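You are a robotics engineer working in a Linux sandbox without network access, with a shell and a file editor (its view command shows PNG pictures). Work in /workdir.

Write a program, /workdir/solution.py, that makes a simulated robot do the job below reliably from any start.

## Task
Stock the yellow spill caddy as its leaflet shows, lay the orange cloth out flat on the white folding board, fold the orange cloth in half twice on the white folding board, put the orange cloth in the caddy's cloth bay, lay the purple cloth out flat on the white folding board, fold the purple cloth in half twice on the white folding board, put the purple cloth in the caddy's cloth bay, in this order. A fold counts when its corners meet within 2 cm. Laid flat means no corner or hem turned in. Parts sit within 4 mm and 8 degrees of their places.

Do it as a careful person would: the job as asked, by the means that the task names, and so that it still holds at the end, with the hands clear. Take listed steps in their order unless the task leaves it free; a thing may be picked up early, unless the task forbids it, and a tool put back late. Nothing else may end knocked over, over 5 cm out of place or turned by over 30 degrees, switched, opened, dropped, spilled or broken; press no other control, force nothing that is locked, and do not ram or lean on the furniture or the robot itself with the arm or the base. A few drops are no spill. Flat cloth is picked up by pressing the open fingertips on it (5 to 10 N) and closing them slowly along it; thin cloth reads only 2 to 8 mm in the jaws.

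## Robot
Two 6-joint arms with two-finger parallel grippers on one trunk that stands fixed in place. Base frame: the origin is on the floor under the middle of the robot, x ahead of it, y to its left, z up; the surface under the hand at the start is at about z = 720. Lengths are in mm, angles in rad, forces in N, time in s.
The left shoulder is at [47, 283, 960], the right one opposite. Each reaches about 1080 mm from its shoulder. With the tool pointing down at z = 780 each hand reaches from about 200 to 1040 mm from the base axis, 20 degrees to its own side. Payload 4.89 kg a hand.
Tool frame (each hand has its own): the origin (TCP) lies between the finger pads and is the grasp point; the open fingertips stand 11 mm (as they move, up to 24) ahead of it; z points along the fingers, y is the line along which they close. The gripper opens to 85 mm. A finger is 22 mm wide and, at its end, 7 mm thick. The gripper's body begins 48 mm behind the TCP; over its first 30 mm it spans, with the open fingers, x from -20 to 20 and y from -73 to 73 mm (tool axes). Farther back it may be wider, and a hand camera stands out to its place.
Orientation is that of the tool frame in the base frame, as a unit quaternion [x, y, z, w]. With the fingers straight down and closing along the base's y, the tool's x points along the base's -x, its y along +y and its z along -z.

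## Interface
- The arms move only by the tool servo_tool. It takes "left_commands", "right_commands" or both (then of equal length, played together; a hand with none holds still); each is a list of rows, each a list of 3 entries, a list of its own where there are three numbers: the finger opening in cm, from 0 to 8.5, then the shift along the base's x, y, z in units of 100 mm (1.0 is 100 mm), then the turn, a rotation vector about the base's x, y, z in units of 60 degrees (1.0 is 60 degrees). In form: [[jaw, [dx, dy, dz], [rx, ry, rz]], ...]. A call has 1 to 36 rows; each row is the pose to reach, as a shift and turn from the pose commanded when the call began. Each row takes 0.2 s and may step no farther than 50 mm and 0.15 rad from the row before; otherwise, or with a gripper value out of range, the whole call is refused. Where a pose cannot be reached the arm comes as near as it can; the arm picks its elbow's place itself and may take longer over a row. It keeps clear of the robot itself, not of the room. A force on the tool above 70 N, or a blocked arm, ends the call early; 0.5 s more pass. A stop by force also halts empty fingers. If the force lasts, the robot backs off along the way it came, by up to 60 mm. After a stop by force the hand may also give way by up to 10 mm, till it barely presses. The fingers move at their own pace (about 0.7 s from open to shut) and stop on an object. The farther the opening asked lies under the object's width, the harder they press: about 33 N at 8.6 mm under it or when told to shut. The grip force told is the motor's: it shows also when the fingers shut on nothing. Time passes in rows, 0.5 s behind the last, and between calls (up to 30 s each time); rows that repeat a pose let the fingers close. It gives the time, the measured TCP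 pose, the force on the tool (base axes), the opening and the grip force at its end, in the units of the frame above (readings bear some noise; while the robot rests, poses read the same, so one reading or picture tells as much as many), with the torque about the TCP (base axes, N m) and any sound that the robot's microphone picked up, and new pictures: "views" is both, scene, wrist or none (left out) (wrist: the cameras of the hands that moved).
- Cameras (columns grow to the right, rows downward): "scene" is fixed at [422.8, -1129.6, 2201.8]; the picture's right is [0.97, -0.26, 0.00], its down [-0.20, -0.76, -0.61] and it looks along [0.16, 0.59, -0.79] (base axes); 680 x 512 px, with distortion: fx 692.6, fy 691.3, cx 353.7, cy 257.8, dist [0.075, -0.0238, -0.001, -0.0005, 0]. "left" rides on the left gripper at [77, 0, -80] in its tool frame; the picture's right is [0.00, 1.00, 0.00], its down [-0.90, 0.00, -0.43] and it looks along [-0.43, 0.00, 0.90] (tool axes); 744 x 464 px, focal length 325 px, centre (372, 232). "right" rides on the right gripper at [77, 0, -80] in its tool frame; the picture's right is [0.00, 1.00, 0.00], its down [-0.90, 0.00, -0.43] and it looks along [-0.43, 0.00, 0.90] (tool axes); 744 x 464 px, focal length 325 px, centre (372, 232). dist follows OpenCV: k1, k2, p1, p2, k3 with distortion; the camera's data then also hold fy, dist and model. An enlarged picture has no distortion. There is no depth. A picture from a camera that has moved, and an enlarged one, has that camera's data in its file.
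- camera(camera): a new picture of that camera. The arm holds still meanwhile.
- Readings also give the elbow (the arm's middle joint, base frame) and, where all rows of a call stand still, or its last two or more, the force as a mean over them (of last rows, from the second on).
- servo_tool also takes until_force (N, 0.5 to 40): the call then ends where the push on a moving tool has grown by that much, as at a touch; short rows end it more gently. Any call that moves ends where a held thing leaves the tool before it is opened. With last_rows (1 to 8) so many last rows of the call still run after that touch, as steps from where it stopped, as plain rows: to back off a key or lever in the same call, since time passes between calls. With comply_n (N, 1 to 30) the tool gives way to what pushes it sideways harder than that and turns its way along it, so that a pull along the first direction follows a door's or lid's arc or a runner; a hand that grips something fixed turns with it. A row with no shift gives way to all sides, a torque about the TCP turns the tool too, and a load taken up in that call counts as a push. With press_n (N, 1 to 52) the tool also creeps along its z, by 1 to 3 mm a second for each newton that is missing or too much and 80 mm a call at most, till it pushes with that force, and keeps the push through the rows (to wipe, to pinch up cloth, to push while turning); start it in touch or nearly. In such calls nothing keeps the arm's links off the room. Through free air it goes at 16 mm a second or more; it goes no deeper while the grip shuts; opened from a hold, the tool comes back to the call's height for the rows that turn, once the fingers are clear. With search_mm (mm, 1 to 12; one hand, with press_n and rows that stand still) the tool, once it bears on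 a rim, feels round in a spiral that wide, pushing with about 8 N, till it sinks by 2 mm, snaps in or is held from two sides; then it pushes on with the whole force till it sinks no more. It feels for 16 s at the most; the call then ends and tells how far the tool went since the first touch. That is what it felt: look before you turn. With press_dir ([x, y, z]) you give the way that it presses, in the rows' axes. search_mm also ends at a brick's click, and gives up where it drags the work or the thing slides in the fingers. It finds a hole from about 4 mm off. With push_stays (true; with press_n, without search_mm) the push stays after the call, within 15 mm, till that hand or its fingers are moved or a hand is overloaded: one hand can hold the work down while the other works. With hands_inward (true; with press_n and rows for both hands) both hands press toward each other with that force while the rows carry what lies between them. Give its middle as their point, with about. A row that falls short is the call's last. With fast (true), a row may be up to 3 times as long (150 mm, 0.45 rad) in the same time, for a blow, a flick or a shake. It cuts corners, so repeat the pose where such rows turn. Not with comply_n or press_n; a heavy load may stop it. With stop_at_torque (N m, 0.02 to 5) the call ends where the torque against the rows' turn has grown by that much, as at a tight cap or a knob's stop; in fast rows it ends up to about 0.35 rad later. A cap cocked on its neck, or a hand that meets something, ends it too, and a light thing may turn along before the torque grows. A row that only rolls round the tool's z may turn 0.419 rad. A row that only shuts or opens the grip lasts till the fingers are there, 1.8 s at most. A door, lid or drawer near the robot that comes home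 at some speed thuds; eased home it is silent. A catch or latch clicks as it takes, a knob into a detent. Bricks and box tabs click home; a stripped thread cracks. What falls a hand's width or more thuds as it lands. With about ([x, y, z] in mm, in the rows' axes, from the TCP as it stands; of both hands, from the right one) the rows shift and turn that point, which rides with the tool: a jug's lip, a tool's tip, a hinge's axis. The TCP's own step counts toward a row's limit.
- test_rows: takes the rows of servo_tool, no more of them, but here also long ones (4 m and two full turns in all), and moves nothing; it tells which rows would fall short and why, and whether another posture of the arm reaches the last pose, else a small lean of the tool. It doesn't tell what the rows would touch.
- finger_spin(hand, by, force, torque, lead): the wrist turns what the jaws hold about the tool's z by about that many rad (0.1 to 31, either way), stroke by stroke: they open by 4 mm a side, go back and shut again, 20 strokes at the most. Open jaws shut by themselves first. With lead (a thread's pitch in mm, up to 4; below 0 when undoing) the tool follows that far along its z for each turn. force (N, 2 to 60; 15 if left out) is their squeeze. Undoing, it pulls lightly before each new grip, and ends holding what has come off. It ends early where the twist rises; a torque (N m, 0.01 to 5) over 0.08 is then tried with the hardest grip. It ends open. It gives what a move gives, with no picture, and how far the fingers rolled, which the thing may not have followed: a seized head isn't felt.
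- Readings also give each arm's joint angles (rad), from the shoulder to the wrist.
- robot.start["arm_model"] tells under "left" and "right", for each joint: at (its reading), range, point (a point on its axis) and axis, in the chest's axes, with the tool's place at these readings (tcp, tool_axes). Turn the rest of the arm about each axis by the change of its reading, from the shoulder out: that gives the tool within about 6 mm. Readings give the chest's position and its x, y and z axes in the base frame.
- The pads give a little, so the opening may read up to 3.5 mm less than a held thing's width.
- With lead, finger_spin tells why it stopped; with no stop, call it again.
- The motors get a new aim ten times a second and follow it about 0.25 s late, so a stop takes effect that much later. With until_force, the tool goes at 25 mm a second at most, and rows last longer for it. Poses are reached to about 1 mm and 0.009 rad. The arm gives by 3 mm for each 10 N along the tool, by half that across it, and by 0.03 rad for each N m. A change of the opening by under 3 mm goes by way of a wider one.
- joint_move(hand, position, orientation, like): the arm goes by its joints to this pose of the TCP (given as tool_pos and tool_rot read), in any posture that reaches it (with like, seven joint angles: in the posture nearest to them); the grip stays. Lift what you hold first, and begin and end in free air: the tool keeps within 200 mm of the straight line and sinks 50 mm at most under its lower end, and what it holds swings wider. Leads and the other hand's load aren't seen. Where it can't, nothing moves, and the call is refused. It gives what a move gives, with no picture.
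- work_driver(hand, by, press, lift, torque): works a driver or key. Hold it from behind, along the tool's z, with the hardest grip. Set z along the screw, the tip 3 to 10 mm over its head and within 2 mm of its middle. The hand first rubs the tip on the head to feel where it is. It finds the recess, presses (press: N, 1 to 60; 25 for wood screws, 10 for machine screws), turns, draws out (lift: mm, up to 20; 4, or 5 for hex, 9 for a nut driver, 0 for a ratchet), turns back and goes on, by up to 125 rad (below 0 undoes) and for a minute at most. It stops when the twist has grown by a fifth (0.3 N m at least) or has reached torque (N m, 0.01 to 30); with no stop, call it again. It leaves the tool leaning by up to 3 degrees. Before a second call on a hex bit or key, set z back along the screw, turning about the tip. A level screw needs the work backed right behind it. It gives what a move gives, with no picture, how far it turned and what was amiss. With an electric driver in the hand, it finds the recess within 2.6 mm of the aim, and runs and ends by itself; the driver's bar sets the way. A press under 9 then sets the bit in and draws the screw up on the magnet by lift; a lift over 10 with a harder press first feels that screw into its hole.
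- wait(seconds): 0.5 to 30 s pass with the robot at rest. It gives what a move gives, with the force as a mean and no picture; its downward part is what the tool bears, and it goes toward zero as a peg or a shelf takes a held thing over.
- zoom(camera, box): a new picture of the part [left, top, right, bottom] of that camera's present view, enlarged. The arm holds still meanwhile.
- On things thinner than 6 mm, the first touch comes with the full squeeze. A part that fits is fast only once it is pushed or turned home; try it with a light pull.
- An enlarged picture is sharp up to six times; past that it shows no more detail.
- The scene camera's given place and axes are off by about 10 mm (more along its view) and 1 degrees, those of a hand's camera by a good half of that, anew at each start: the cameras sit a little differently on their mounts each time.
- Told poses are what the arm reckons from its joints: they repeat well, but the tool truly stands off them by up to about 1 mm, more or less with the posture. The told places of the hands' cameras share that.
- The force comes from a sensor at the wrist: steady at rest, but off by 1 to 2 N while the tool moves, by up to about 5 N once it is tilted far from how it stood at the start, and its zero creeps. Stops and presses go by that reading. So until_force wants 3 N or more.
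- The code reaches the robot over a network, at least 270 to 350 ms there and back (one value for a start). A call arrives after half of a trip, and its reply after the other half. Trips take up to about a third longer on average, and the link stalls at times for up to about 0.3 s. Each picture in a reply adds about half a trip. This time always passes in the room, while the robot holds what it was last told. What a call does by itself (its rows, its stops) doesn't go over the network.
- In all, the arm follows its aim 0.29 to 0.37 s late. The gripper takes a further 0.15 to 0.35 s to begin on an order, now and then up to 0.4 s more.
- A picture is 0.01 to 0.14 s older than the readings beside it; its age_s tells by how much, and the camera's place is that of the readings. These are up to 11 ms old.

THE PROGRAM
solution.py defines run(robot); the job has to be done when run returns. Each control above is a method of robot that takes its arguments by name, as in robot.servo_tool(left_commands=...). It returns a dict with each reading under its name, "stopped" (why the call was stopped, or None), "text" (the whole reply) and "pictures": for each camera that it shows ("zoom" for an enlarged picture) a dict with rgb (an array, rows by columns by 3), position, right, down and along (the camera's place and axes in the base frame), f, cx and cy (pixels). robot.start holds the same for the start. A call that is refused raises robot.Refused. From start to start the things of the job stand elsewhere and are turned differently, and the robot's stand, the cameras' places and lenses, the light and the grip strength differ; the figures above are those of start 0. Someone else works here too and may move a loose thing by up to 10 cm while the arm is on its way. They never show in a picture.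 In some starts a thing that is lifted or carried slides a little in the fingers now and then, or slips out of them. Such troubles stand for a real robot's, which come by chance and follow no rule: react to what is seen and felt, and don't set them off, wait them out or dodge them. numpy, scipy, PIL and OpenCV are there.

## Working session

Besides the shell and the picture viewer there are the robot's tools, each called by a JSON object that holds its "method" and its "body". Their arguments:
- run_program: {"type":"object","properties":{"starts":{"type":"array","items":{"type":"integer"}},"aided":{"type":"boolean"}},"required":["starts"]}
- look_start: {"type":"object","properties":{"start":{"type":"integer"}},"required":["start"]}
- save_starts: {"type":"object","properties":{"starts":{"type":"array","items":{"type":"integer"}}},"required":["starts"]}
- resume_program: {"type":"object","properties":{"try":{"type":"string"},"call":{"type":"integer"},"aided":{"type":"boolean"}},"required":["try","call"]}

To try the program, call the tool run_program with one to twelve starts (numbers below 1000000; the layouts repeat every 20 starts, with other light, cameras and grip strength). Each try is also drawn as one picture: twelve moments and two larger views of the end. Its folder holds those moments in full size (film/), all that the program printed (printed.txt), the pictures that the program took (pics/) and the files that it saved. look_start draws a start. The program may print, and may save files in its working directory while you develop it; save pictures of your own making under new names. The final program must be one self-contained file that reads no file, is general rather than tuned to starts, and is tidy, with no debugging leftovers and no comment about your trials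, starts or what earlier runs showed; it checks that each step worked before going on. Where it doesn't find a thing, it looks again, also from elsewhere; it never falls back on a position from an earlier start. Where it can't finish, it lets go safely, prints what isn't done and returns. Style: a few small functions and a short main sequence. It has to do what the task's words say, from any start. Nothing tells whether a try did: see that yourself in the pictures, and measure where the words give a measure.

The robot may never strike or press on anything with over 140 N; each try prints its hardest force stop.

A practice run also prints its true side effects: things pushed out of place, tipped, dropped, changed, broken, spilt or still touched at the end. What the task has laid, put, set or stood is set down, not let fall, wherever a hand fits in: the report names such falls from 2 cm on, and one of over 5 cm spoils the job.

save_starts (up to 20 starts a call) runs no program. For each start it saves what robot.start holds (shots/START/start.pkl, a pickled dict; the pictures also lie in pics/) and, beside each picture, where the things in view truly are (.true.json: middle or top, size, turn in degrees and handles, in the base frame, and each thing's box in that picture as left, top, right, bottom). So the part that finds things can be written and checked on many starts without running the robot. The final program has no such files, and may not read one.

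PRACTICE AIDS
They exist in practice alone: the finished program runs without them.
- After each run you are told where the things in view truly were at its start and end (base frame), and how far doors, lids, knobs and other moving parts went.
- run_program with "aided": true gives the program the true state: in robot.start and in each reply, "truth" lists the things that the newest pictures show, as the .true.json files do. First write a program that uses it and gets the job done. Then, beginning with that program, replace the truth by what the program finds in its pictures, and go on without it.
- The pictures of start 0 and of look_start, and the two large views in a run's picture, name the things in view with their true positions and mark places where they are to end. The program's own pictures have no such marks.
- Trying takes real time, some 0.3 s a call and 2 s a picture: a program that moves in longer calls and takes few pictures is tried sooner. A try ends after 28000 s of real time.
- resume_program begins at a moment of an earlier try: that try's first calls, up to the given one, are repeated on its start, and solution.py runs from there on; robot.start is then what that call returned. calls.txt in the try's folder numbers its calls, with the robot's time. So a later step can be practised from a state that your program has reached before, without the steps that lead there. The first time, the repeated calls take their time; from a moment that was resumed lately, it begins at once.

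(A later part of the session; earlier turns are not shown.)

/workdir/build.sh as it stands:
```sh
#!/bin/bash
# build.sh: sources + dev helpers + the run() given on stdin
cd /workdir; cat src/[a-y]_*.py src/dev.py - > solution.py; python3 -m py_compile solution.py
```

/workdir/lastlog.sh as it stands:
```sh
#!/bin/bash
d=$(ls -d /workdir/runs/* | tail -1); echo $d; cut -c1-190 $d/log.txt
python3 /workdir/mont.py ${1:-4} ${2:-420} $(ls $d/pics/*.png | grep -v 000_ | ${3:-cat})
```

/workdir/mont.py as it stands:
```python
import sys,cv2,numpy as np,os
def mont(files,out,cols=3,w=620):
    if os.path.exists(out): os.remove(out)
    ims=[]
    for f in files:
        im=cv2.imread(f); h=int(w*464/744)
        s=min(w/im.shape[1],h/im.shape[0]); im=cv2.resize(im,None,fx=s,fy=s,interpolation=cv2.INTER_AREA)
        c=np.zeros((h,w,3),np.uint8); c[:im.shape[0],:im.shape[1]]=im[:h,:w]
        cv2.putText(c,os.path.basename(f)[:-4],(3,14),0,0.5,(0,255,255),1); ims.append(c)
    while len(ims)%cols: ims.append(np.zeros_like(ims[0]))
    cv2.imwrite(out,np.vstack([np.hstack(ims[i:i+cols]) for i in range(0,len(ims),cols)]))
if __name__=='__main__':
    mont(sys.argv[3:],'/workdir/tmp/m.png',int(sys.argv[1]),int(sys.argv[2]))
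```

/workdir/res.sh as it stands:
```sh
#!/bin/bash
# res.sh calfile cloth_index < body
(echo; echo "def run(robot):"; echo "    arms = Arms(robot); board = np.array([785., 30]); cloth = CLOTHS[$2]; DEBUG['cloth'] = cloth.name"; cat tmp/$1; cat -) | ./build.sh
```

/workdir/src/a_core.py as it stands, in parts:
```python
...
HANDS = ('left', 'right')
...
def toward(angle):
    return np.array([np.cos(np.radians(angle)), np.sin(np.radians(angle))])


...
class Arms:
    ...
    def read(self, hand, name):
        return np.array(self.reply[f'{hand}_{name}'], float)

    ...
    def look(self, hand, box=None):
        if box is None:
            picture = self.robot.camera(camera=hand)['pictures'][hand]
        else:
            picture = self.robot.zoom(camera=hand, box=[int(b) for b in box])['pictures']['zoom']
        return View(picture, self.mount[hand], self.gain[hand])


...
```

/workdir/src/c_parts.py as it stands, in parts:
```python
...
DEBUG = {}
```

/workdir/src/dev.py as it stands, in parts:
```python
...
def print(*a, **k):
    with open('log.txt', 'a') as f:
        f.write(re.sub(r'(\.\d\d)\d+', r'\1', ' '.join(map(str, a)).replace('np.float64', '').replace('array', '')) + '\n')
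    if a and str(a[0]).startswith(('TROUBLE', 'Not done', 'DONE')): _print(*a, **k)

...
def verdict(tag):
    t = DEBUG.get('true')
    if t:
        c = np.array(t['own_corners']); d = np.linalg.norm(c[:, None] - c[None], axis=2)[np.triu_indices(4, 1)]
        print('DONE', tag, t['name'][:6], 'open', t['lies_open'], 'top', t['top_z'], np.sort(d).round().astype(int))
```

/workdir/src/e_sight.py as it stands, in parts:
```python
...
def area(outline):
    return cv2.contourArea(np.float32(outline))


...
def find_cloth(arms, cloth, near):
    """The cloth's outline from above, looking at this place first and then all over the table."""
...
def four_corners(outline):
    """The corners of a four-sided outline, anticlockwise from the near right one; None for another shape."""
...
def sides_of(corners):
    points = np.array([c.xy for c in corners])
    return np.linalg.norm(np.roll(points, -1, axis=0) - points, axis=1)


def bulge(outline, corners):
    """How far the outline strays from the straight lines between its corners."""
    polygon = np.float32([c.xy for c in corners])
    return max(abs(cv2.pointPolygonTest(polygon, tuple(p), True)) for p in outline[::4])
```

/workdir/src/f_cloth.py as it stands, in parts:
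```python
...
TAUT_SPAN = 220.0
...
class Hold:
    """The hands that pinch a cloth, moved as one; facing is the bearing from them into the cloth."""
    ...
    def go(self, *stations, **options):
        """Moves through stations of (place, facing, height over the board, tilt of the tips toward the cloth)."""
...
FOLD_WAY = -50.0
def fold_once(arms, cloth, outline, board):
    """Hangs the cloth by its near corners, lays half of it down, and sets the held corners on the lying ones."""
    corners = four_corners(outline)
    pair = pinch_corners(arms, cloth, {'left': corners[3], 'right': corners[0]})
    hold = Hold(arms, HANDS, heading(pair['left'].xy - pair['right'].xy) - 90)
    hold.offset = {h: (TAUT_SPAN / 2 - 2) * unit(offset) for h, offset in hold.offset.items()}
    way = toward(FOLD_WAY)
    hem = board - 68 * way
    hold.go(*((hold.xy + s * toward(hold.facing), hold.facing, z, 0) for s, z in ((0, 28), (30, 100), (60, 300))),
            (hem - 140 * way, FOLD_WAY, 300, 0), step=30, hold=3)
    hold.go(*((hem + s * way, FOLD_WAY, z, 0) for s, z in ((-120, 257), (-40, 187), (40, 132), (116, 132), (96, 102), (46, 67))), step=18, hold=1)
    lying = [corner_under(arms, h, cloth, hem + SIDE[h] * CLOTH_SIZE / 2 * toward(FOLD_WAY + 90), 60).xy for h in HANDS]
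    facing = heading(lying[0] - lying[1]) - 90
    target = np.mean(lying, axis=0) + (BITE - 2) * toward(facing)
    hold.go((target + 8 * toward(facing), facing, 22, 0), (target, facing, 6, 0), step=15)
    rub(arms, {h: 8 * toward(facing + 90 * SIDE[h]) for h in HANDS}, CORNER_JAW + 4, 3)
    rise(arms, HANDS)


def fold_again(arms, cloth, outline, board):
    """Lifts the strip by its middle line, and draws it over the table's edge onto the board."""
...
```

View /workdir/tmp/m.png

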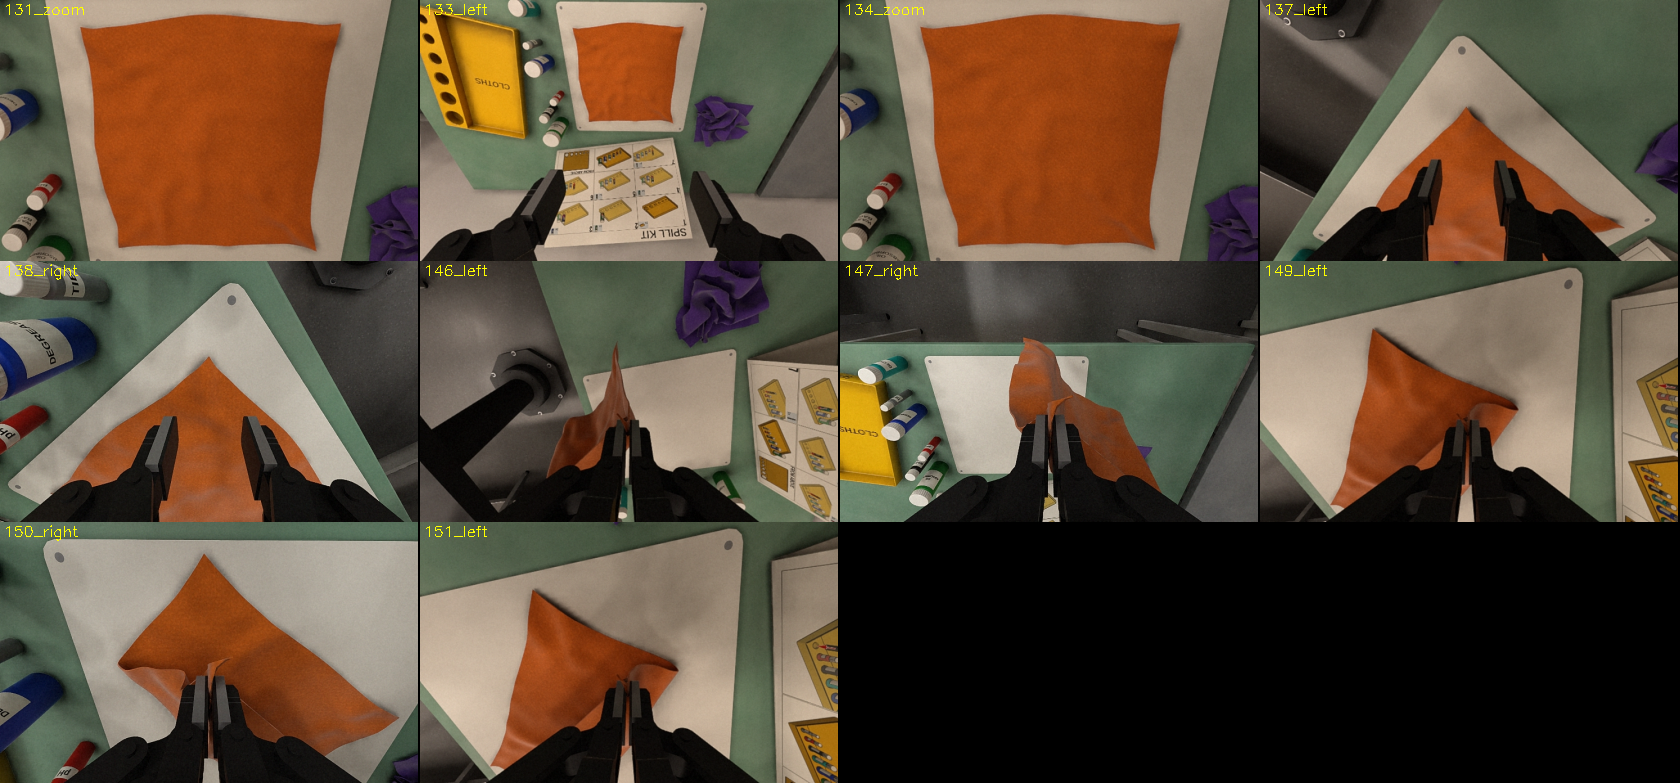

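View /workdir/runs/046_start0/film.png

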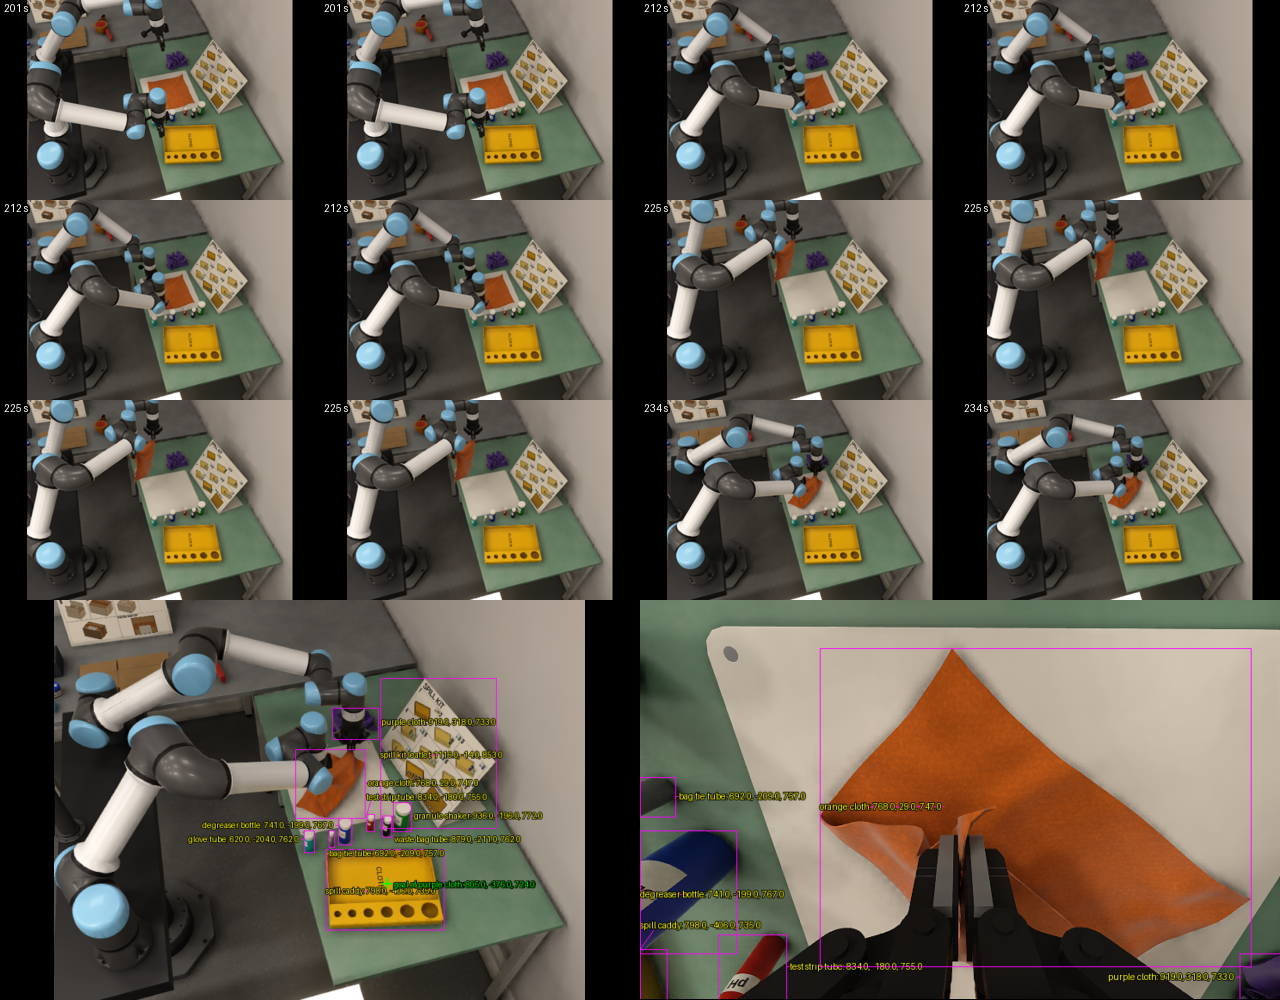

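```bash
cd /workdir && python3 - <<'EOF'
p='src/f_cloth.py'; s=open(p).read()
s=s.replace("((-120, 257), (-40, 187), (40, 132), (116, 132), (96, 102), (46, 67))","((-120, 257), (-40, 187), (60, 120), (190, 120), (140, 115), (96, 100), (46, 67))")
s=s.replace("toward(FOLD_WAY + 90), 60)","toward(FOLD_WAY + 90), 80)")
s=s.replace("(TAUT_SPAN / 2 - 2)","(TAUT_SPAN / 2 - 4)")
open(p,'w').write(s)
EOF
./res.sh cal0.txt 0 <<'EOF'
    DEBUG['views'] = 1
    try:
        outline = find_cloth(arms, cloth, board)
        fold_once(arms, cloth, outline, board)
        outline = find_cloth(arms, cloth, board); verdict('once')
        print('   ', [c.xy for c in four_corners(outline)], sides_of(four_corners(outline)), area(outline), bulge(outline, four_corners(outline)))
        fold_again(arms, cloth, outline, board)
        outline = find_cloth(arms, cloth, board); verdict('twice')
        print('   ', [c.xy for c in four_corners(outline)], sides_of(four_corners(outline)), area(outline), bulge(outline, four_corners(outline)))
    except Failed as e: print('Not done', e)
EOF
```

```text
(no output)
```

{"method": "resume_program", "body": {"try": "runs/044_start0", "call": 104, "aided": true}}

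```text
start 0: the program ran to its end; ended at 235 s after 18 calls; force stops 0; side effects: sk orange is still touched; picture: runs/047_start0/film.png
truly, at the start (base frame, mm): spill caddy middle [798.0, -406.0, 735.0], turned -102.0 degrees; granule shaker middle [936.0, -196.0, 772.0], turned -97.0 degrees; degreaser bottle middle [741.0, -199.0, 767.0], turned -84.0 degrees; glove tube middle [620.0, -204.0, 762.0], turned -105.0 degrees; waste bag tube middle [879.0, -211.0, 762.0], turned -90.0 degrees; test strip tube middle [834.0, -180.0, 755.0], turned -93.0 degrees; bag tie tube middle [692.0, -209.0, 757.0], turned -108.0 degrees; orange cloth middle [704.0, 321.0, 736.0], its own corners [[745.0, 402.0, 721.0], [621.0, 398.0, 721.0], [648.0, 230.0, 724.0], [787.0, 245.0, 747.0]], 34% lying open; white folding board top [785.0, 30.0, 723.0], turned -90.0 degrees; caddy's cloth bay top [805.0, -376.0, 724.0], turned -102.0 degrees; purple cloth middle [919.0, 318.0, 733.0], its own corners [[958.0, 425.0, 732.0], [866.0, 414.0, 721.0], [864.0, 229.0, 721.0], [1009.0, 255.0, 721.0]], 34% lying open
truly, at the end (base frame, mm): spill caddy middle [798.0, -406.0, 735.0], turned -102.0 degrees; granule shaker middle [936.0, -196.0, 772.0], turned -97.0 degrees; degreaser bottle middle [741.0, -199.0, 767.0], turned -84.0 degrees; glove tube middle [620.0, -204.0, 762.0], turned -105.0 degrees; waste bag tube middle [879.0, -211.0, 762.0], turned -90.0 degrees; test strip tube middle [834.0, -180.0, 755.0], turned -93.0 degrees; bag tie tube middle [692.0, -209.0, 757.0], turned -108.0 degrees; orange cloth middle [779.0, 10.0, 749.0], its own corners [[759.0, 159.0, 725.0], [850.0, 140.0, 804.0], [662.0, -10.0, 803.0], [654.0, -99.0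, 729.0]], 49% lying open; white folding board top [785.0, 30.0, 723.0], turned -90.0 degrees; caddy's cloth bay top [805.0, -376.0, 724.0], turned -102.0 degrees; purple cloth middle [919.0, 318.0, 733.0], its own corners [[958.0, 425.0, 732.0], [866.0, 414.0, 721.0], [864.0, 229.0, 721.0], [1009.0, 255.0, 721.0]], 34% lying open; spill kit leaflet middle [1116.0, -14.0, 853.0], turned -81.0 degrees
Not done a corner of the orange cloth is not where it should be
```

```bash
cd /workdir; ./lastlog.sh 5 360 "tail -20"
```

```text
/workdir/runs/047_start0
      true [[928, 171, 732], [653, 161, 726], [658, -116, 729], [930, -106, 724]] open 0.99 top 734.0 d [275 394 277 277 385 272]
   close look left [655.7 162.6] Corner(xy=([654.3, 158.6]), inward=(-47.00), angle=(86.36), blunt=(0.62))
   close look right [ 659.6 -114.3] Corner(xy=([ 660.4, -113.2]), inward=(47.69), angle=(92.24), blunt=(0.91))
   press t=214.2 l [675 137 747] F[-2  1 11] w38.3 g1; r [680 -92 747] F[-2 -2 12] w38.9 g2; 
   rubbed t=217.1 l [676 125 748] F[0 2 8] w1.9 g31; r [681 -79 749] F[ 0 -2  7] w2.4 g33; 
   pinched t=218.8 l [675 124 750] F[ 0 -1  0] w1.9 g31; r [680 -79 749] F[ 0 -1  1] w2.4 g33; 
   moved t=224.6 l [ 732  257 1047] F[-1 -2  0] w1.9 g30; r [ 570  121 1047] F[1 1 0] w2.4 g33; 
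      true [[715, 286, 772], [731, 281, 1037], [542, 132, 1036], [540, 111, 806]] open 0.16 top 1041.0 d [266 351 250 241 345 231]
      true [[722, 283, 772], [731, 281, 1037], [542, 132, 1036], [538, 112, 807]] open 0.16 top 1041.0 d [265 353 254 241 345 230]
   moved t=233.7 l [851 116 814] F[-1 -2  0] w1.9 g31; r [690 -21 814] F[2 1 0] w2.4 g32; 
      true [[759, 159, 725], [850, 140, 805], [662, -10, 803], [654, -99, 729]] open 0.49 top 808.0 d [123 210 279 241 318 116]
      true [[759, 159, 725], [850, 140, 804], [662, -10, 803], [654, -99, 729]] open 0.49 top 808.0 d [122 210 279 241 318 116]
   close look left [848.5 172.1] Corner(xy=([758.3, 158. ]), inward=(-72.25), angle=(73.94), blunt=(1.30))
Not done a corner of the orange cloth is not where it should be
```

View /workdir/tmp/m.png

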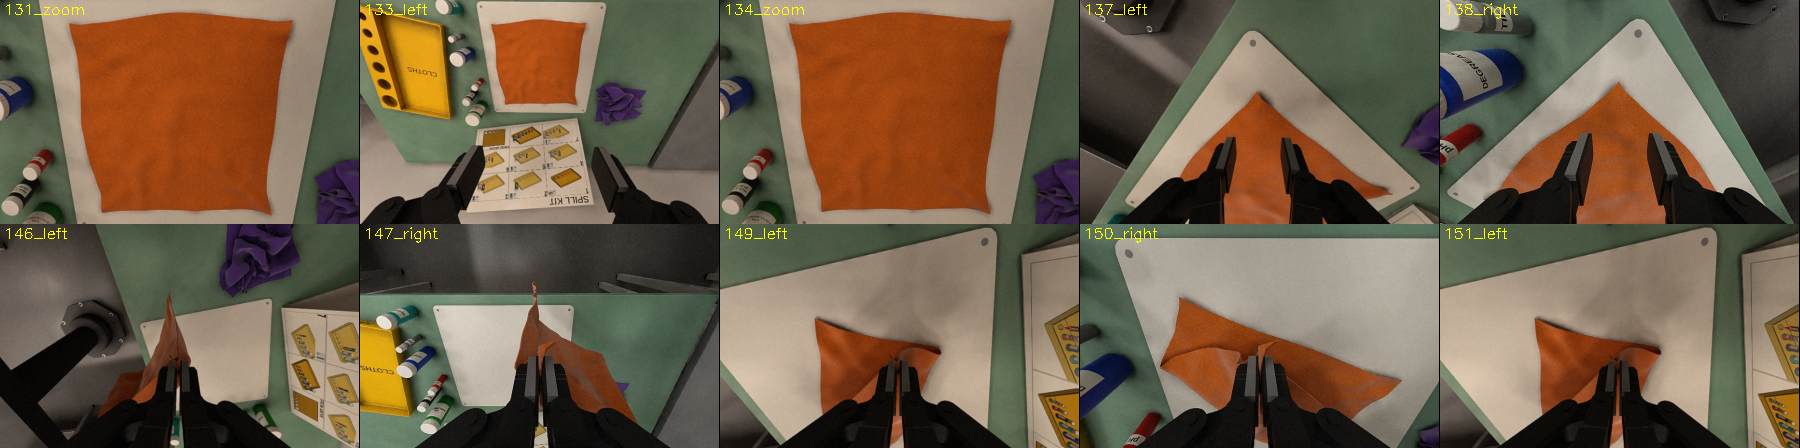

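```bash
cd /workdir && tail -9 runs/047_start0/calls.txt; ./res.sh cal0.txt 0 <<'EOF'
    arms.look('left')
    robot.zoom(camera='scene', box=[230,60,400,230])
    robot.zoom(camera='left', box=[250,100,500,400])
    robot.zoom(camera='right', box=[250,100,500,400])
    hold = Hold(arms, HANDS, -50)
    hold.go(([760, 60], -90 + 25, 330, 0), step=30, hold=5)
    robot.zoom(camera='scene', box=[250,60,450,260])
    hold.go(([720, 30], 0, 330, 0), step=30, hold=5)
    robot.zoom(camera='scene', box=[250,60,450,260])
    arms.look('left'); arms.look('right')
EOF
```

```text
114 217.1 s servo_tool
115 218.8 s servo_tool
116 224.6 s servo_tool
117 225.0 s camera
118 225.5 s camera
119 233.7 s servo_tool
120 234.0 s camera
121 234.6 s camera
122 235.1 s camera
```

{"method": "resume_program", "body": {"try": "runs/047_start0", "call": 116, "aided": true}}

```text
start 0: the program ran to its end; ended at 237 s after 10 calls; force stops 0; side effects: sk orange is still touched; picture: runs/048_start0/film.png
truly, at the start (base frame, mm): spill caddy middle [798.0, -406.0, 735.0], turned -102.0 degrees; granule shaker middle [936.0, -196.0, 772.0], turned -97.0 degrees; degreaser bottle middle [741.0, -199.0, 767.0], turned -84.0 degrees; glove tube middle [620.0, -204.0, 762.0], turned -105.0 degrees; waste bag tube middle [879.0, -211.0, 762.0], turned -90.0 degrees; test strip tube middle [834.0, -180.0, 755.0], turned -93.0 degrees; bag tie tube middle [692.0, -209.0, 757.0], turned -108.0 degrees; orange cloth middle [704.0, 321.0, 736.0], its own corners [[745.0, 402.0, 721.0], [621.0, 398.0, 721.0], [648.0, 230.0, 724.0], [787.0, 245.0, 747.0]], 34% lying open; white folding board top [785.0, 30.0, 723.0], turned -90.0 degrees; caddy's cloth bay top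 [805.0, -376.0, 724.0], turned -102.0 degrees; purple cloth middle [919.0, 318.0, 733.0], its own corners [[958.0, 425.0, 732.0], [866.0, 414.0, 721.0], [864.0, 229.0, 721.0], [1009.0, 255.0, 721.0]], 34% lying open
truly, at the end (base frame, mm): spill caddy middle [798.0, -406.0, 735.0], turned -102.0 degrees; granule shaker middle [936.0, -196.0, 772.0], turned -97.0 degrees; degreaser bottle middle [741.0, -199.0, 767.0], turned -84.0 degrees; glove tube middle [620.0, -204.0, 762.0], turned -105.0 degrees; waste bag tube middle [879.0, -211.0, 762.0], turned -90.0 degrees; test strip tube middle [834.0, -180.0, 755.0], turned -93.0 degrees; bag tie tube middle [692.0, -209.0, 757.0], turned -108.0 degrees; orange cloth middle [734.0, 25.0, 952.0], its own corners [[695.0, 149.0, 805.0], [700.0, 151.0, 1066.0], [695.0, -91.0, 1066.0], [716.0, -111.0, 836.0]], 16% lying open; white folding board top [785.0, 30.0, 723.0], turned -90.0 degrees; caddy's cloth bay top [805.0, -376.0, 724.0], turned -102.0 degrees; purple cloth middle [919.0, 318.0, 733.0], its own corners [[958.0, 425.0, 732.0], [866.0, 414.0, 721.0], [864.0, 229.0, 721.0], [1009.0, 255.0, 721.0]], 34% lying open
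```

```bash
cd /workdir; ./lastlog.sh 3 600 "tail -9"
```

```text
/workdir/runs/048_start0
      true [[715, 286, 772], [731, 281, 1037], [542, 132, 1036], [540, 111, 806]] open 0.16 top 1041.0 d [266 351 250 241 345 231]
   moved t=230.1 l [ 834  114 1077] F[0 0 0] w1.9 g31; r [ 664   15 1078] F[0 0 0] w2.4 g33; 
   moved t=235.0 l [ 720  136 1077] F[ 0 -2  0] w1.9 g30; r [ 721  -76 1077] F[-1  1  0] w2.4 g33; 
      true [[694, 149, 805], [700, 151, 1066], [695, -91, 1066], [718, -113, 836]] open 0.17 top 1070.0 d [261 355 265 242 351 232]
      true [[695, 150, 805], [700, 151, 1066], [695, -91, 1066], [715, -112, 836]] open 0.16 top 1070.0 d [261 355 265 242 350 232]
```

View /workdir/tmp/m.png

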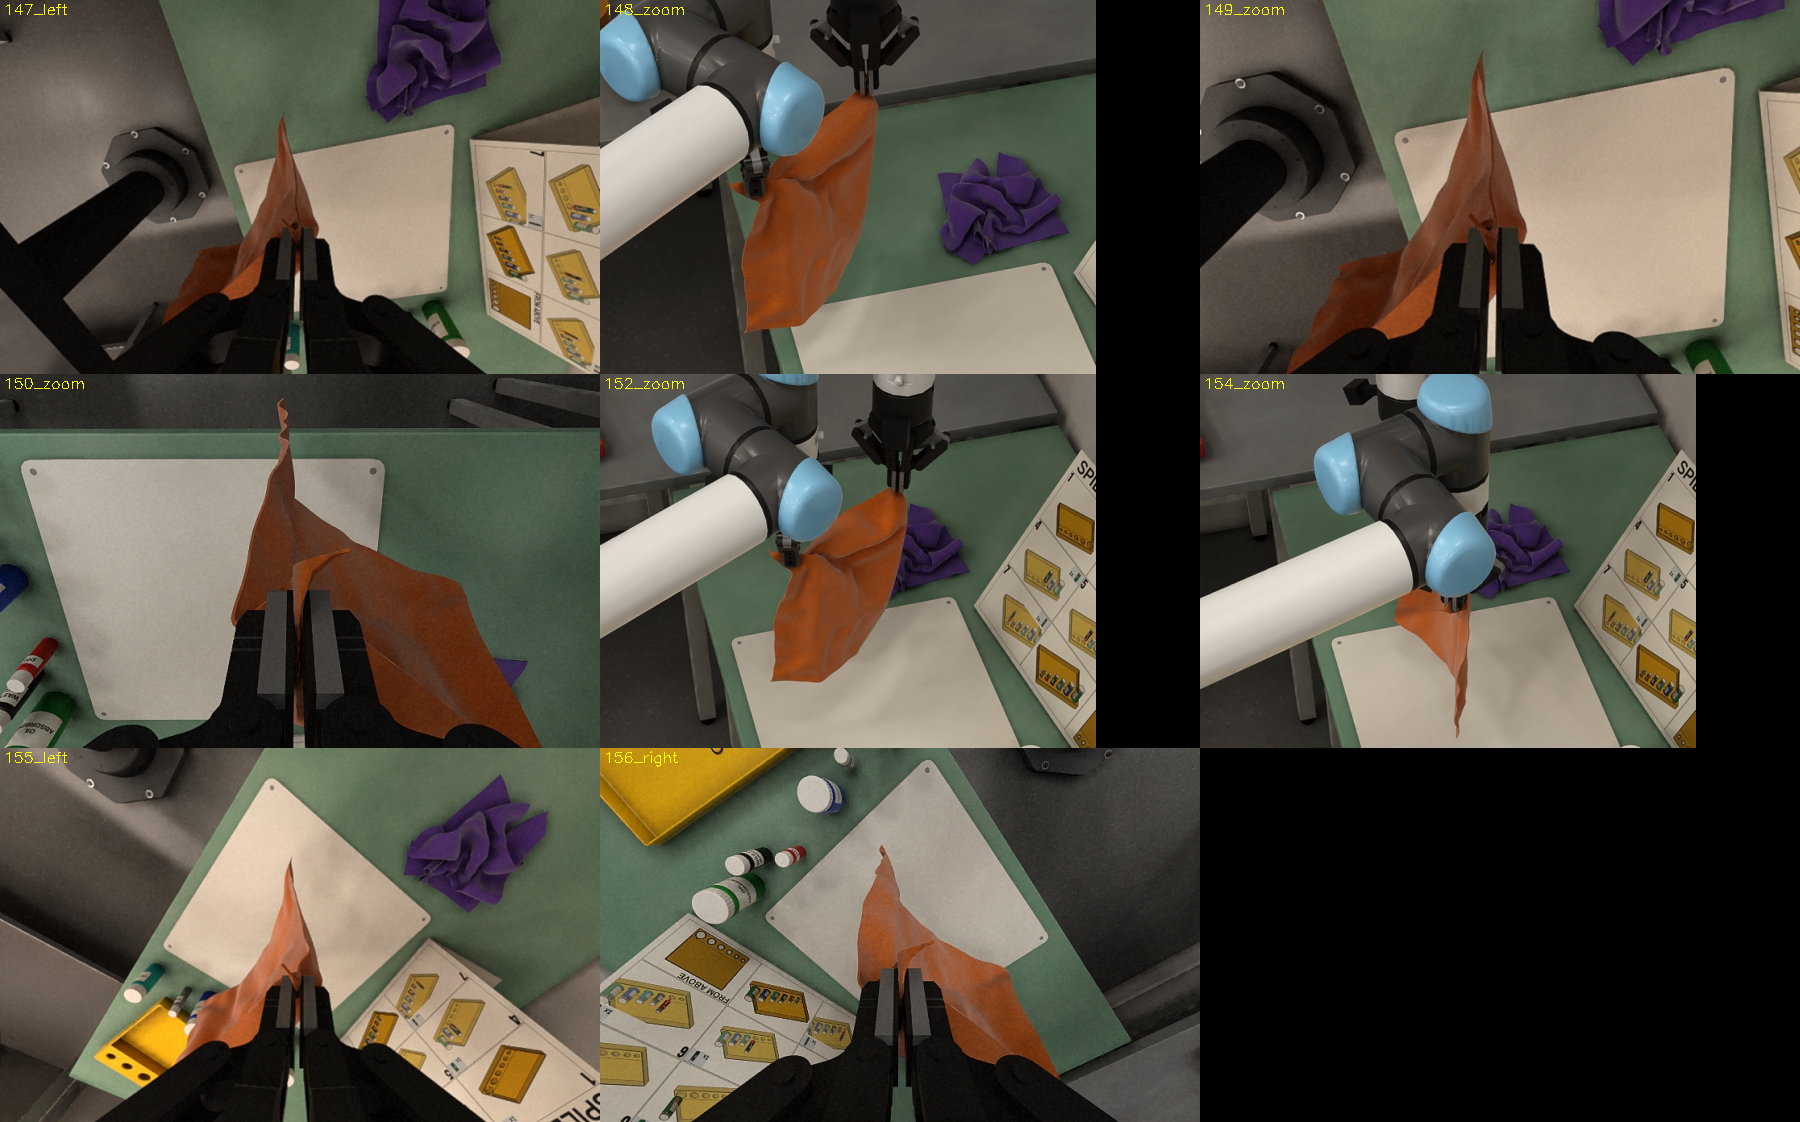

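```bash
cd /workdir; for d in runs/02[6-9]* runs/03[0-4]*; do echo "== $d"; grep -A1 -E "^(hang|half|laid|spread)" $d/printed.txt | grep -E "corners|hang|half|laid" | cut -c1-170 | head -12; done
```

```text
== runs/026_start0
hang t=133.7 l p=[769.8, 126.4, 897.6] F=[0.2, -0.5, -0.8] w=3.5 g=10; r p=[769.8, 24.2, 897.6] F=[0.0, -0.2, -0.1] w=3.5 g=13; 
    {'centre': [771, 77, 826], 'top_z': 900.0, 'own_corners': [[795, 58, 740], [784, 13, 766], [764, 13, 750], [783, 12, 773]], 'lies_open': 0.1}
laid t=138.4 l p=[854.7, 126.7, 758.7] F=[-0.3, -0.1, 0.6] w=3.5 g=10; r p=[854.8, 24.4, 758.2] F=[-0.7, -0.1, 0.9] w=3.5 g=13; 
== runs/027_start0
== runs/028_start0
hang t=92.8 l p=[882.6, 33.2, 810.7] F=[-1.0, 0.2, 1.1] w=0.0 g=20; r p=[637.1, 20.3, 810.1] F=[0.2, -0.6, 0.1] w=2.4 g=17; stopped in row 5 (left hand): the held thing l
    corners [[868, 155, 724], [599, 87, 724], [597, -60, 725], [871, -103, 724]] open 0.76 top 798.0
laid t=98.3 l p=[888.0, -73.2, 753.9] F=[-0.4, -0.2, 0.5] w=0.0 g=20; r p=[643.1, -83.6, 754.3] F=[-0.2, 0.6, 0.9] w=2.4 g=17; 
    corners [[793, 155, 724], [576, 8, 721], [562, -12, 724], [807, -102, 724]] open 0.56 top 758.0
hang t=120.0 l p=[684.8, 4.2, 761.3] F=[0.1, -0.2, -0.4] w=4.1 g=33; r p=[698.0, -109.2, 762.0] F=[0.9, -0.4, -0.6] w=0.0 g=26; stopped in row 3 (right hand): the held th
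    corners [[769, 150, 724], [596, 25, 728], [589, 9, 726], [812, -80, 724]] open 0.47 top 775.0
laid t=126.1 l p=[794.5, 16.5, 756.3] F=[-1.1, -0.4, 2.2] w=4.1 g=33; r p=[806.6, -95.3, 753.8] F=[0.1, -0.1, 0.0] w=0.0 g=27; 
    corners [[678, 108, 734], [700, 30, 739], [701, 30, 733], [707, -72, 725]] open 0.25 top 771.0
== runs/029_start0
hang t=97.1 l p=[868.4, 86.6, 895.7] F=[-0.4, -0.3, 0.3] w=1.9 g=32; r p=[639.4, 55.2, 895.2] F=[0.3, -0.8, -0.1] w=2.4 g=33; 
    corners [[908, 84, 757], [633, 60, 744], [623, 46, 745], [890, 81, 737]] open 0.11 top 884.0
laid t=99.2 l p=[868.2, 117.8, 870.9] F=[-0.3, -0.5, 0.7] w=1.9 g=32; r p=[637.3, 91.4, 877.5] F=[0.3, -0.7, 0.3] w=2.4 g=33; 
    corners [[905, 105, 733], [630, 82, 727], [621, 69, 729], [888, 87, 724]] open 0.16 top 866.0
== runs/030_start0
    corners [[695, 184, 727], [704, 179, 727], [701, -88, 724], [707, -96, 725]] open 0.51 top 743.0
== runs/031_start0
hang t=92.8 l p=[769.7, 215.7, 1037.7] F=[-0.4, -0.9, -0.3] w=2.4 g=33; r p=[604.0, 76.9, 1037.9] F=[0.4, -0.2, -0.3] w=2.4 g=28; 
    corners [[811, 227, 789], [775, 244, 1027], [572, 78, 1013], [600, 55, 786]] open 0.21 top 1027.0
half t=98.7 l p=[841.0, 131.7, 813.7] F=[-0.4, -0.4, -0.5] w=2.4 g=33; r p=[674.6, -7.5, 812.8] F=[0.6, 0.0, 0.0] w=2.4 g=28; 
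    corners [[842, 195, 729], [846, 160, 803], [643, -6, 788], [635, 15, 724]] open 0.5 top 803.0
laid t=101.5 l p=[832.6, 161.9, 752.4] F=[-0.1, -0.7, -0.1] w=2.4 g=32; r p=[669.5, 19.4, 752.1] F=[0.7, -0.7, 0.1] w=2.4 g=28; 
    corners [[839, 201, 726], [837, 191, 741], [638, 20, 727], [635, 13, 724]] open 0.48 top 752.0
    {'centre': [777, 55, 727], 'top_z': 743.0, 'own_corners': [[835, 204, 729], [840, 197, 731], [635, 19, 726], [635, 12, 724]], 'lies_open': 0.52}
hang t=135.2 l p=[630.7, 38.2, 1040.3] F=[-0.9, 1.6, 1.0] w=2.7 g=33; r p=[629.1, -37.4, 1038.8] F=[1.0, -2.1, -0.6] w=2.4 g=33; 
    corners [[645, 69, 763], [672, 78, 796], [615, 55, 1026], [611, 47, 1026]] open 0.11 top 1035.0
half t=141.2 l p=[741.1, 37.6, 813.1] F=[-0.5, -1.9, 0.2] w=2.7 g=33; r p=[741.7, -38.7, 815.5] F=[0.3, 0.7, 0.4] w=2.4 g=33; 
    corners [[649, 32, 724], [721, 77, 726], [726, 55, 798], [722, 47, 799]] open 0.26 top 808.0
laid t=144.3 l p=[698.7, 31.8, 753.4] F=[0.6, -3.8, 0.4] w=2.7 g=32; r p=[698.8, -45.4, 754.8] F=[1.0, 3.2, 3.1] w=2.4 g=33; 
== runs/032_start0
hang t=142.8 l p=[654.8, 51.6, 907.0] F=[0.4, -1.7, -0.6] w=4.1 g=33; r p=[654.6, -51.5, 907.6] F=[0.1, 1.0, -0.2] w=3.2 g=32; 
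    corners [[681, 55, 767], [678, 47, 773], [641, 58, 772], [657, 51, 772]] open 0.11 top 911.0
laid t=147.7 l p=[869.5, 51.5, 756.6] F=[-0.3, -1.4, 1.5] w=4.1 g=33; r p=[869.8, -52.3, 756.4] F=[-0.7, 1.2, 1.9] w=3.2 g=32; 
    corners [[765, 67, 724], [807, 71, 725], [757, 67, 729], [764, 60, 730]] open 0.23 top 760.0
== runs/033_start0
laid t=154.6 l p=[800.0, 51.7, 756.7] F=[0.3, -1.4, 1.4] w=4.1 g=32; r p=[799.8, -51.6, 756.4] F=[-1.0, 0.8, 2.4] w=3.2 g=32; 
    corners [[687, 61, 725], [698, 58, 724], [687, 67, 729], [694, 61, 728]] open 0.23 top 760.0
== runs/034_start0
hang t=185.7 l p=[699.8, 300.2, 999.5] F=[0.4, -0.2, -0.5] w=84.8 g=0; r p=[775.4, -0.5, 950.0] F=[-0.1, 0.0, -0.4] w=8.9 g=30; 
    corners [[743, 42, 910], [751, 38, 928], [728, 41, 914], [734, 34, 916]] open 0.13 top 956.0
    corners [[870, -340, 725], [866, -346, 730], [854, -346, 725], [858, -345, 725]] open 0.19 top 763.0
```

```bash
cd /workdir && python3 - <<'EOF'
p='src/f_cloth.py'; s=open(p).read()
s=s.replace("((-120, 257), (-40, 187), (60, 120), (190, 120), (140, 115), (96, 100), (46, 67))","((-44, 257), (36, 187), (126, 125), (106, 100), (56, 67))")
s=s.replace("(hem - 140 * way, FOLD_WAY, 300, 0)","(hem - 64 * way, FOLD_WAY, 300, 0)")
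s=s.replace("toward(FOLD_WAY + 90), 80)","toward(FOLD_WAY + 90), 90)")
open(p,'w').write(s)
EOF
./res.sh cal0.txt 0 <<'EOF'
    DEBUG['views'] = 1
    try:
        outline = find_cloth(arms, cloth, board)
        fold_once(arms, cloth, outline, board)
        outline = find_cloth(arms, cloth, board); verdict('once')
        print('   ', [c.xy for c in four_corners(outline)], sides_of(four_corners(outline)), area(outline), bulge(outline, four_corners(outline)))
        fold_again(arms, cloth, outline, board)
        outline = find_cloth(arms, cloth, board); verdict('twice')
        print('   ', [c.xy for c in four_corners(outline)], sides_of(four_corners(outline)), area(outline), bulge(outline, four_corners(outline)))
    except Failed as e: print('Not done', e)
EOF
```

```text
(no output)
```

{"method": "resume_program", "body": {"try": "runs/044_start0", "call": 104, "aided": true}}

```text
start 0: the program ran to its end; ended at 298 s after 45 calls; force stops 0; side effects: none; picture: runs/049_start0/film.png
truly, at the start (base frame, mm): spill caddy middle [798.0, -406.0, 735.0], turned -102.0 degrees; granule shaker middle [936.0, -196.0, 772.0], turned -97.0 degrees; degreaser bottle middle [741.0, -199.0, 767.0], turned -84.0 degrees; glove tube middle [620.0, -204.0, 762.0], turned -105.0 degrees; waste bag tube middle [879.0, -211.0, 762.0], turned -90.0 degrees; test strip tube middle [834.0, -180.0, 755.0], turned -93.0 degrees; bag tie tube middle [692.0, -209.0, 757.0], turned -108.0 degrees; orange cloth middle [704.0, 321.0, 736.0], its own corners [[745.0, 402.0, 721.0], [621.0, 398.0, 721.0], [648.0, 230.0, 724.0], [787.0, 245.0, 747.0]], 34% lying open; white folding board top [785.0, 30.0, 723.0], turned -90.0 degrees; caddy's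 cloth bay top [805.0, -376.0, 724.0], turned -102.0 degrees; purple cloth middle [919.0, 318.0, 733.0], its own corners [[958.0, 425.0, 732.0], [866.0, 414.0, 721.0], [864.0, 229.0, 721.0], [1009.0, 255.0, 721.0]], 34% lying open
truly, at the end (base frame, mm): spill caddy middle [798.0, -406.0, 735.0], turned -102.0 degrees; granule shaker middle [936.0, -196.0, 772.0], turned -97.0 degrees; degreaser bottle middle [741.0, -199.0, 767.0], turned -84.0 degrees; glove tube middle [620.0, -204.0, 762.0], turned -105.0 degrees; waste bag tube middle [879.0, -211.0, 762.0], turned -90.0 degrees; test strip tube middle [834.0, -180.0, 755.0], turned -93.0 degrees; bag tie tube middle [692.0, -209.0, 757.0], turned -108.0 degrees; orange cloth middle [760.0, -2.0, 728.0], its own corners [[691.0, 74.0, 726.0], [712.0, 71.0, 724.0], [703.0, 69.0, 734.0], [682.0, 52.0, 730.0]], 27% lying open; white folding board top [785.0, 30.0, 723.0], turned -90.0 degrees; caddy's cloth bay top [805.0, -376.0, 724.0], turned -102.0 degrees; purple cloth middle [919.0, 318.0, 733.0], its own corners [[958.0, 425.0, 732.0], [866.0, 414.0, 721.0], [864.0, 229.0, 721.0], [1009.0, 255.0, 721.0]], 34% lying open
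DONE once orange open 0.52 top 743.0 [ 12  18 263 270 272 279]
DONE twice orange open 0.27 top 745.0 [14 15 21 24 27 36]
```

```bash
cd /workdir; ./lastlog.sh 5 360 "tail -15"
```

```text
/workdir/runs/049_start0
      true [[928, 171, 732], [653, 161, 726], [658, -116, 729], [930, -106, 724]] open 0.99 top 734.0 d [275 394 277 277 385 272]
   close look left [655.7 162.6] Corner(xy=([654.3, 158.6]), inward=(-47.00), angle=(86.36), blunt=(0.62))
   close look right [ 659.6 -114.3] Corner(xy=([ 660.4, -113.2]), inward=(47.68), angle=(92.24), blunt=(0.80))
   press t=214.1 l [675 137 747] F[-2  1 13] w38.3 g1; r [680 -92 747] F[-2 -2 12] w38.9 g2; 
   rubbed t=217.1 l [675 125 748] F[0 2 8] w2.4 g33; r [681 -80 749] F[-1 -2  9] w2.4 g33; 
   pinched t=218.7 l [675 124 749] F[0 0 0] w2.4 g33; r [680 -79 749] F[ 1 -1  1] w2.4 g32; 
   moved t=224.3 l [ 781  199 1047] F[-1 -2 -1] w1.9 g33; r [ 620   63 1047] F[2 1 0] w2.4 g33; 
      true [[765, 222, 771], [783, 220, 1039], [591, 73, 1036], [589, 70, 806]] open 0.17 top 1041.0 d [269 350 235 242 338 230]
      true [[763, 224, 771], [783, 220, 1039], [591, 73, 1036], [586, 61, 807]] open 0.18 top 1041.0 d [269 350 243 242 343 229]
   moved t=231.0 l [858 108 814] F[-1 -2  0] w1.9 g33; r [696 -29 814] F[2 0 0] w2.4 g33; 
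      true [[789, 187, 724], [861, 129, 806], [668, -18, 803], [630, -42, 728]] open 0.53 top 808.0 d [124 251 279 243 298  87]
   close look left [848.5 172.1] Corner(xy=([788.8, 185.8]), inward=(-86.12), angle=(74.13), blunt=(1.58))
   close look right [634.   -7.9] Corner(xy=([631.4, -41.2]), inward=(8.35), angle=(80.34), blunt=(0.93))
   moved t=235.8 l [786 149 753] F[-1 -2  0] w1.9 g33; r [666 -26 753] F[1 2 0] w2.4 g33; 
      true [[774, 193, 724], [783, 170, 744], [636, -23, 742], [632, -43, 729]] open 0.49 top 747.0 d [ 32 257 275 243 262  24]
      true [[774, 193, 725], [783, 170, 744], [636, -23, 743], [632, -43, 729]] open 0.49 top 747.0 d [ 31 257 275 243 262  25]
   press t=238.5 l [786 149 750] F[-1 -2  2] w1.9 g33; r [665 -26 750] F[2 2 1] w2.4 g33; 
   rubbed t=241.5 l [791 155 748] F[-1 -1  3] w42.4 g0; r [660 -33 748] F[1 1 4] w42.4 g1; 
      true [[793, 197, 724], [800, 181, 726], [635, -24, 734], [636, -34, 728]] open 0.52 top 743.0 d [ 18 272 279 263 270  12]
DONE once orange open 0.52 top 743.0 [ 12  18 263 270 272 279]
    [([633. , -29.9]), ([ 734.4, -114.1]), ([904.5, 114.9]), ([793.5, 195.9])] [131.8 285.3 137.5 277. ] 36752.41 8.26
   press t=260.7 l [730  70 746] F[-2  0 13] w57.5 g3; r [811   8 746] F[ 0 -2 11] w57.2 g3; 
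   rubbed t=269.7 l [731  70 751] F[ 3 -1 12] w5.9 g22; r [811   8 751] F[-2  0 11] w8.4 g4; 
   pinched t=272.0 l [730  70 752] F[ 2 -1  4] w5.1 g20; r [811   8 751] F[0 1 3] w4.3 g27; 
   moved t=278.0 l [524  51 808] F[ 0 -2 -1] w3.5 g33; r [525 -51 810] F[0 1 0] w3.5 g25; 
      true [[529, 69, 662], [530, 59, 680], [504, 56, 675], [511, 46, 657]] open 0.1 top 808.0 d [21 31 30 27 33 22]
      true [[527, 69, 662], [529, 58, 680], [503, 56, 675], [510, 46, 657]] open 0.1 top 808.0 d [21 30 29 27 32 22]
   moved t=283.5 l [800  51 758] F[ 0 -1  1] w3.5 g32; r [800 -51 760] F[-2  1  5] w3.5 g26; 
      true [[690, 73, 726], [712, 71, 724], [694, 64, 735], [680, 50, 730]] open 0.23 top 758.0 d [22 13 25 22 39 20]
      true [[691, 74, 726], [712, 71, 724], [703, 69, 734], [682, 52, 730]] open 0.27 top 745.0 d [21 15 24 14 36 27]
DONE twice orange open 0.27 top 745.0 [14 15 21 24 27 36]
    [([683.7, -67.9]), ([813.1, -72.9]), ([840.8,  59.6]), ([695.2,  73.4])] [129.5 135.3 146.3 141.8] 20135.76 10.36
```

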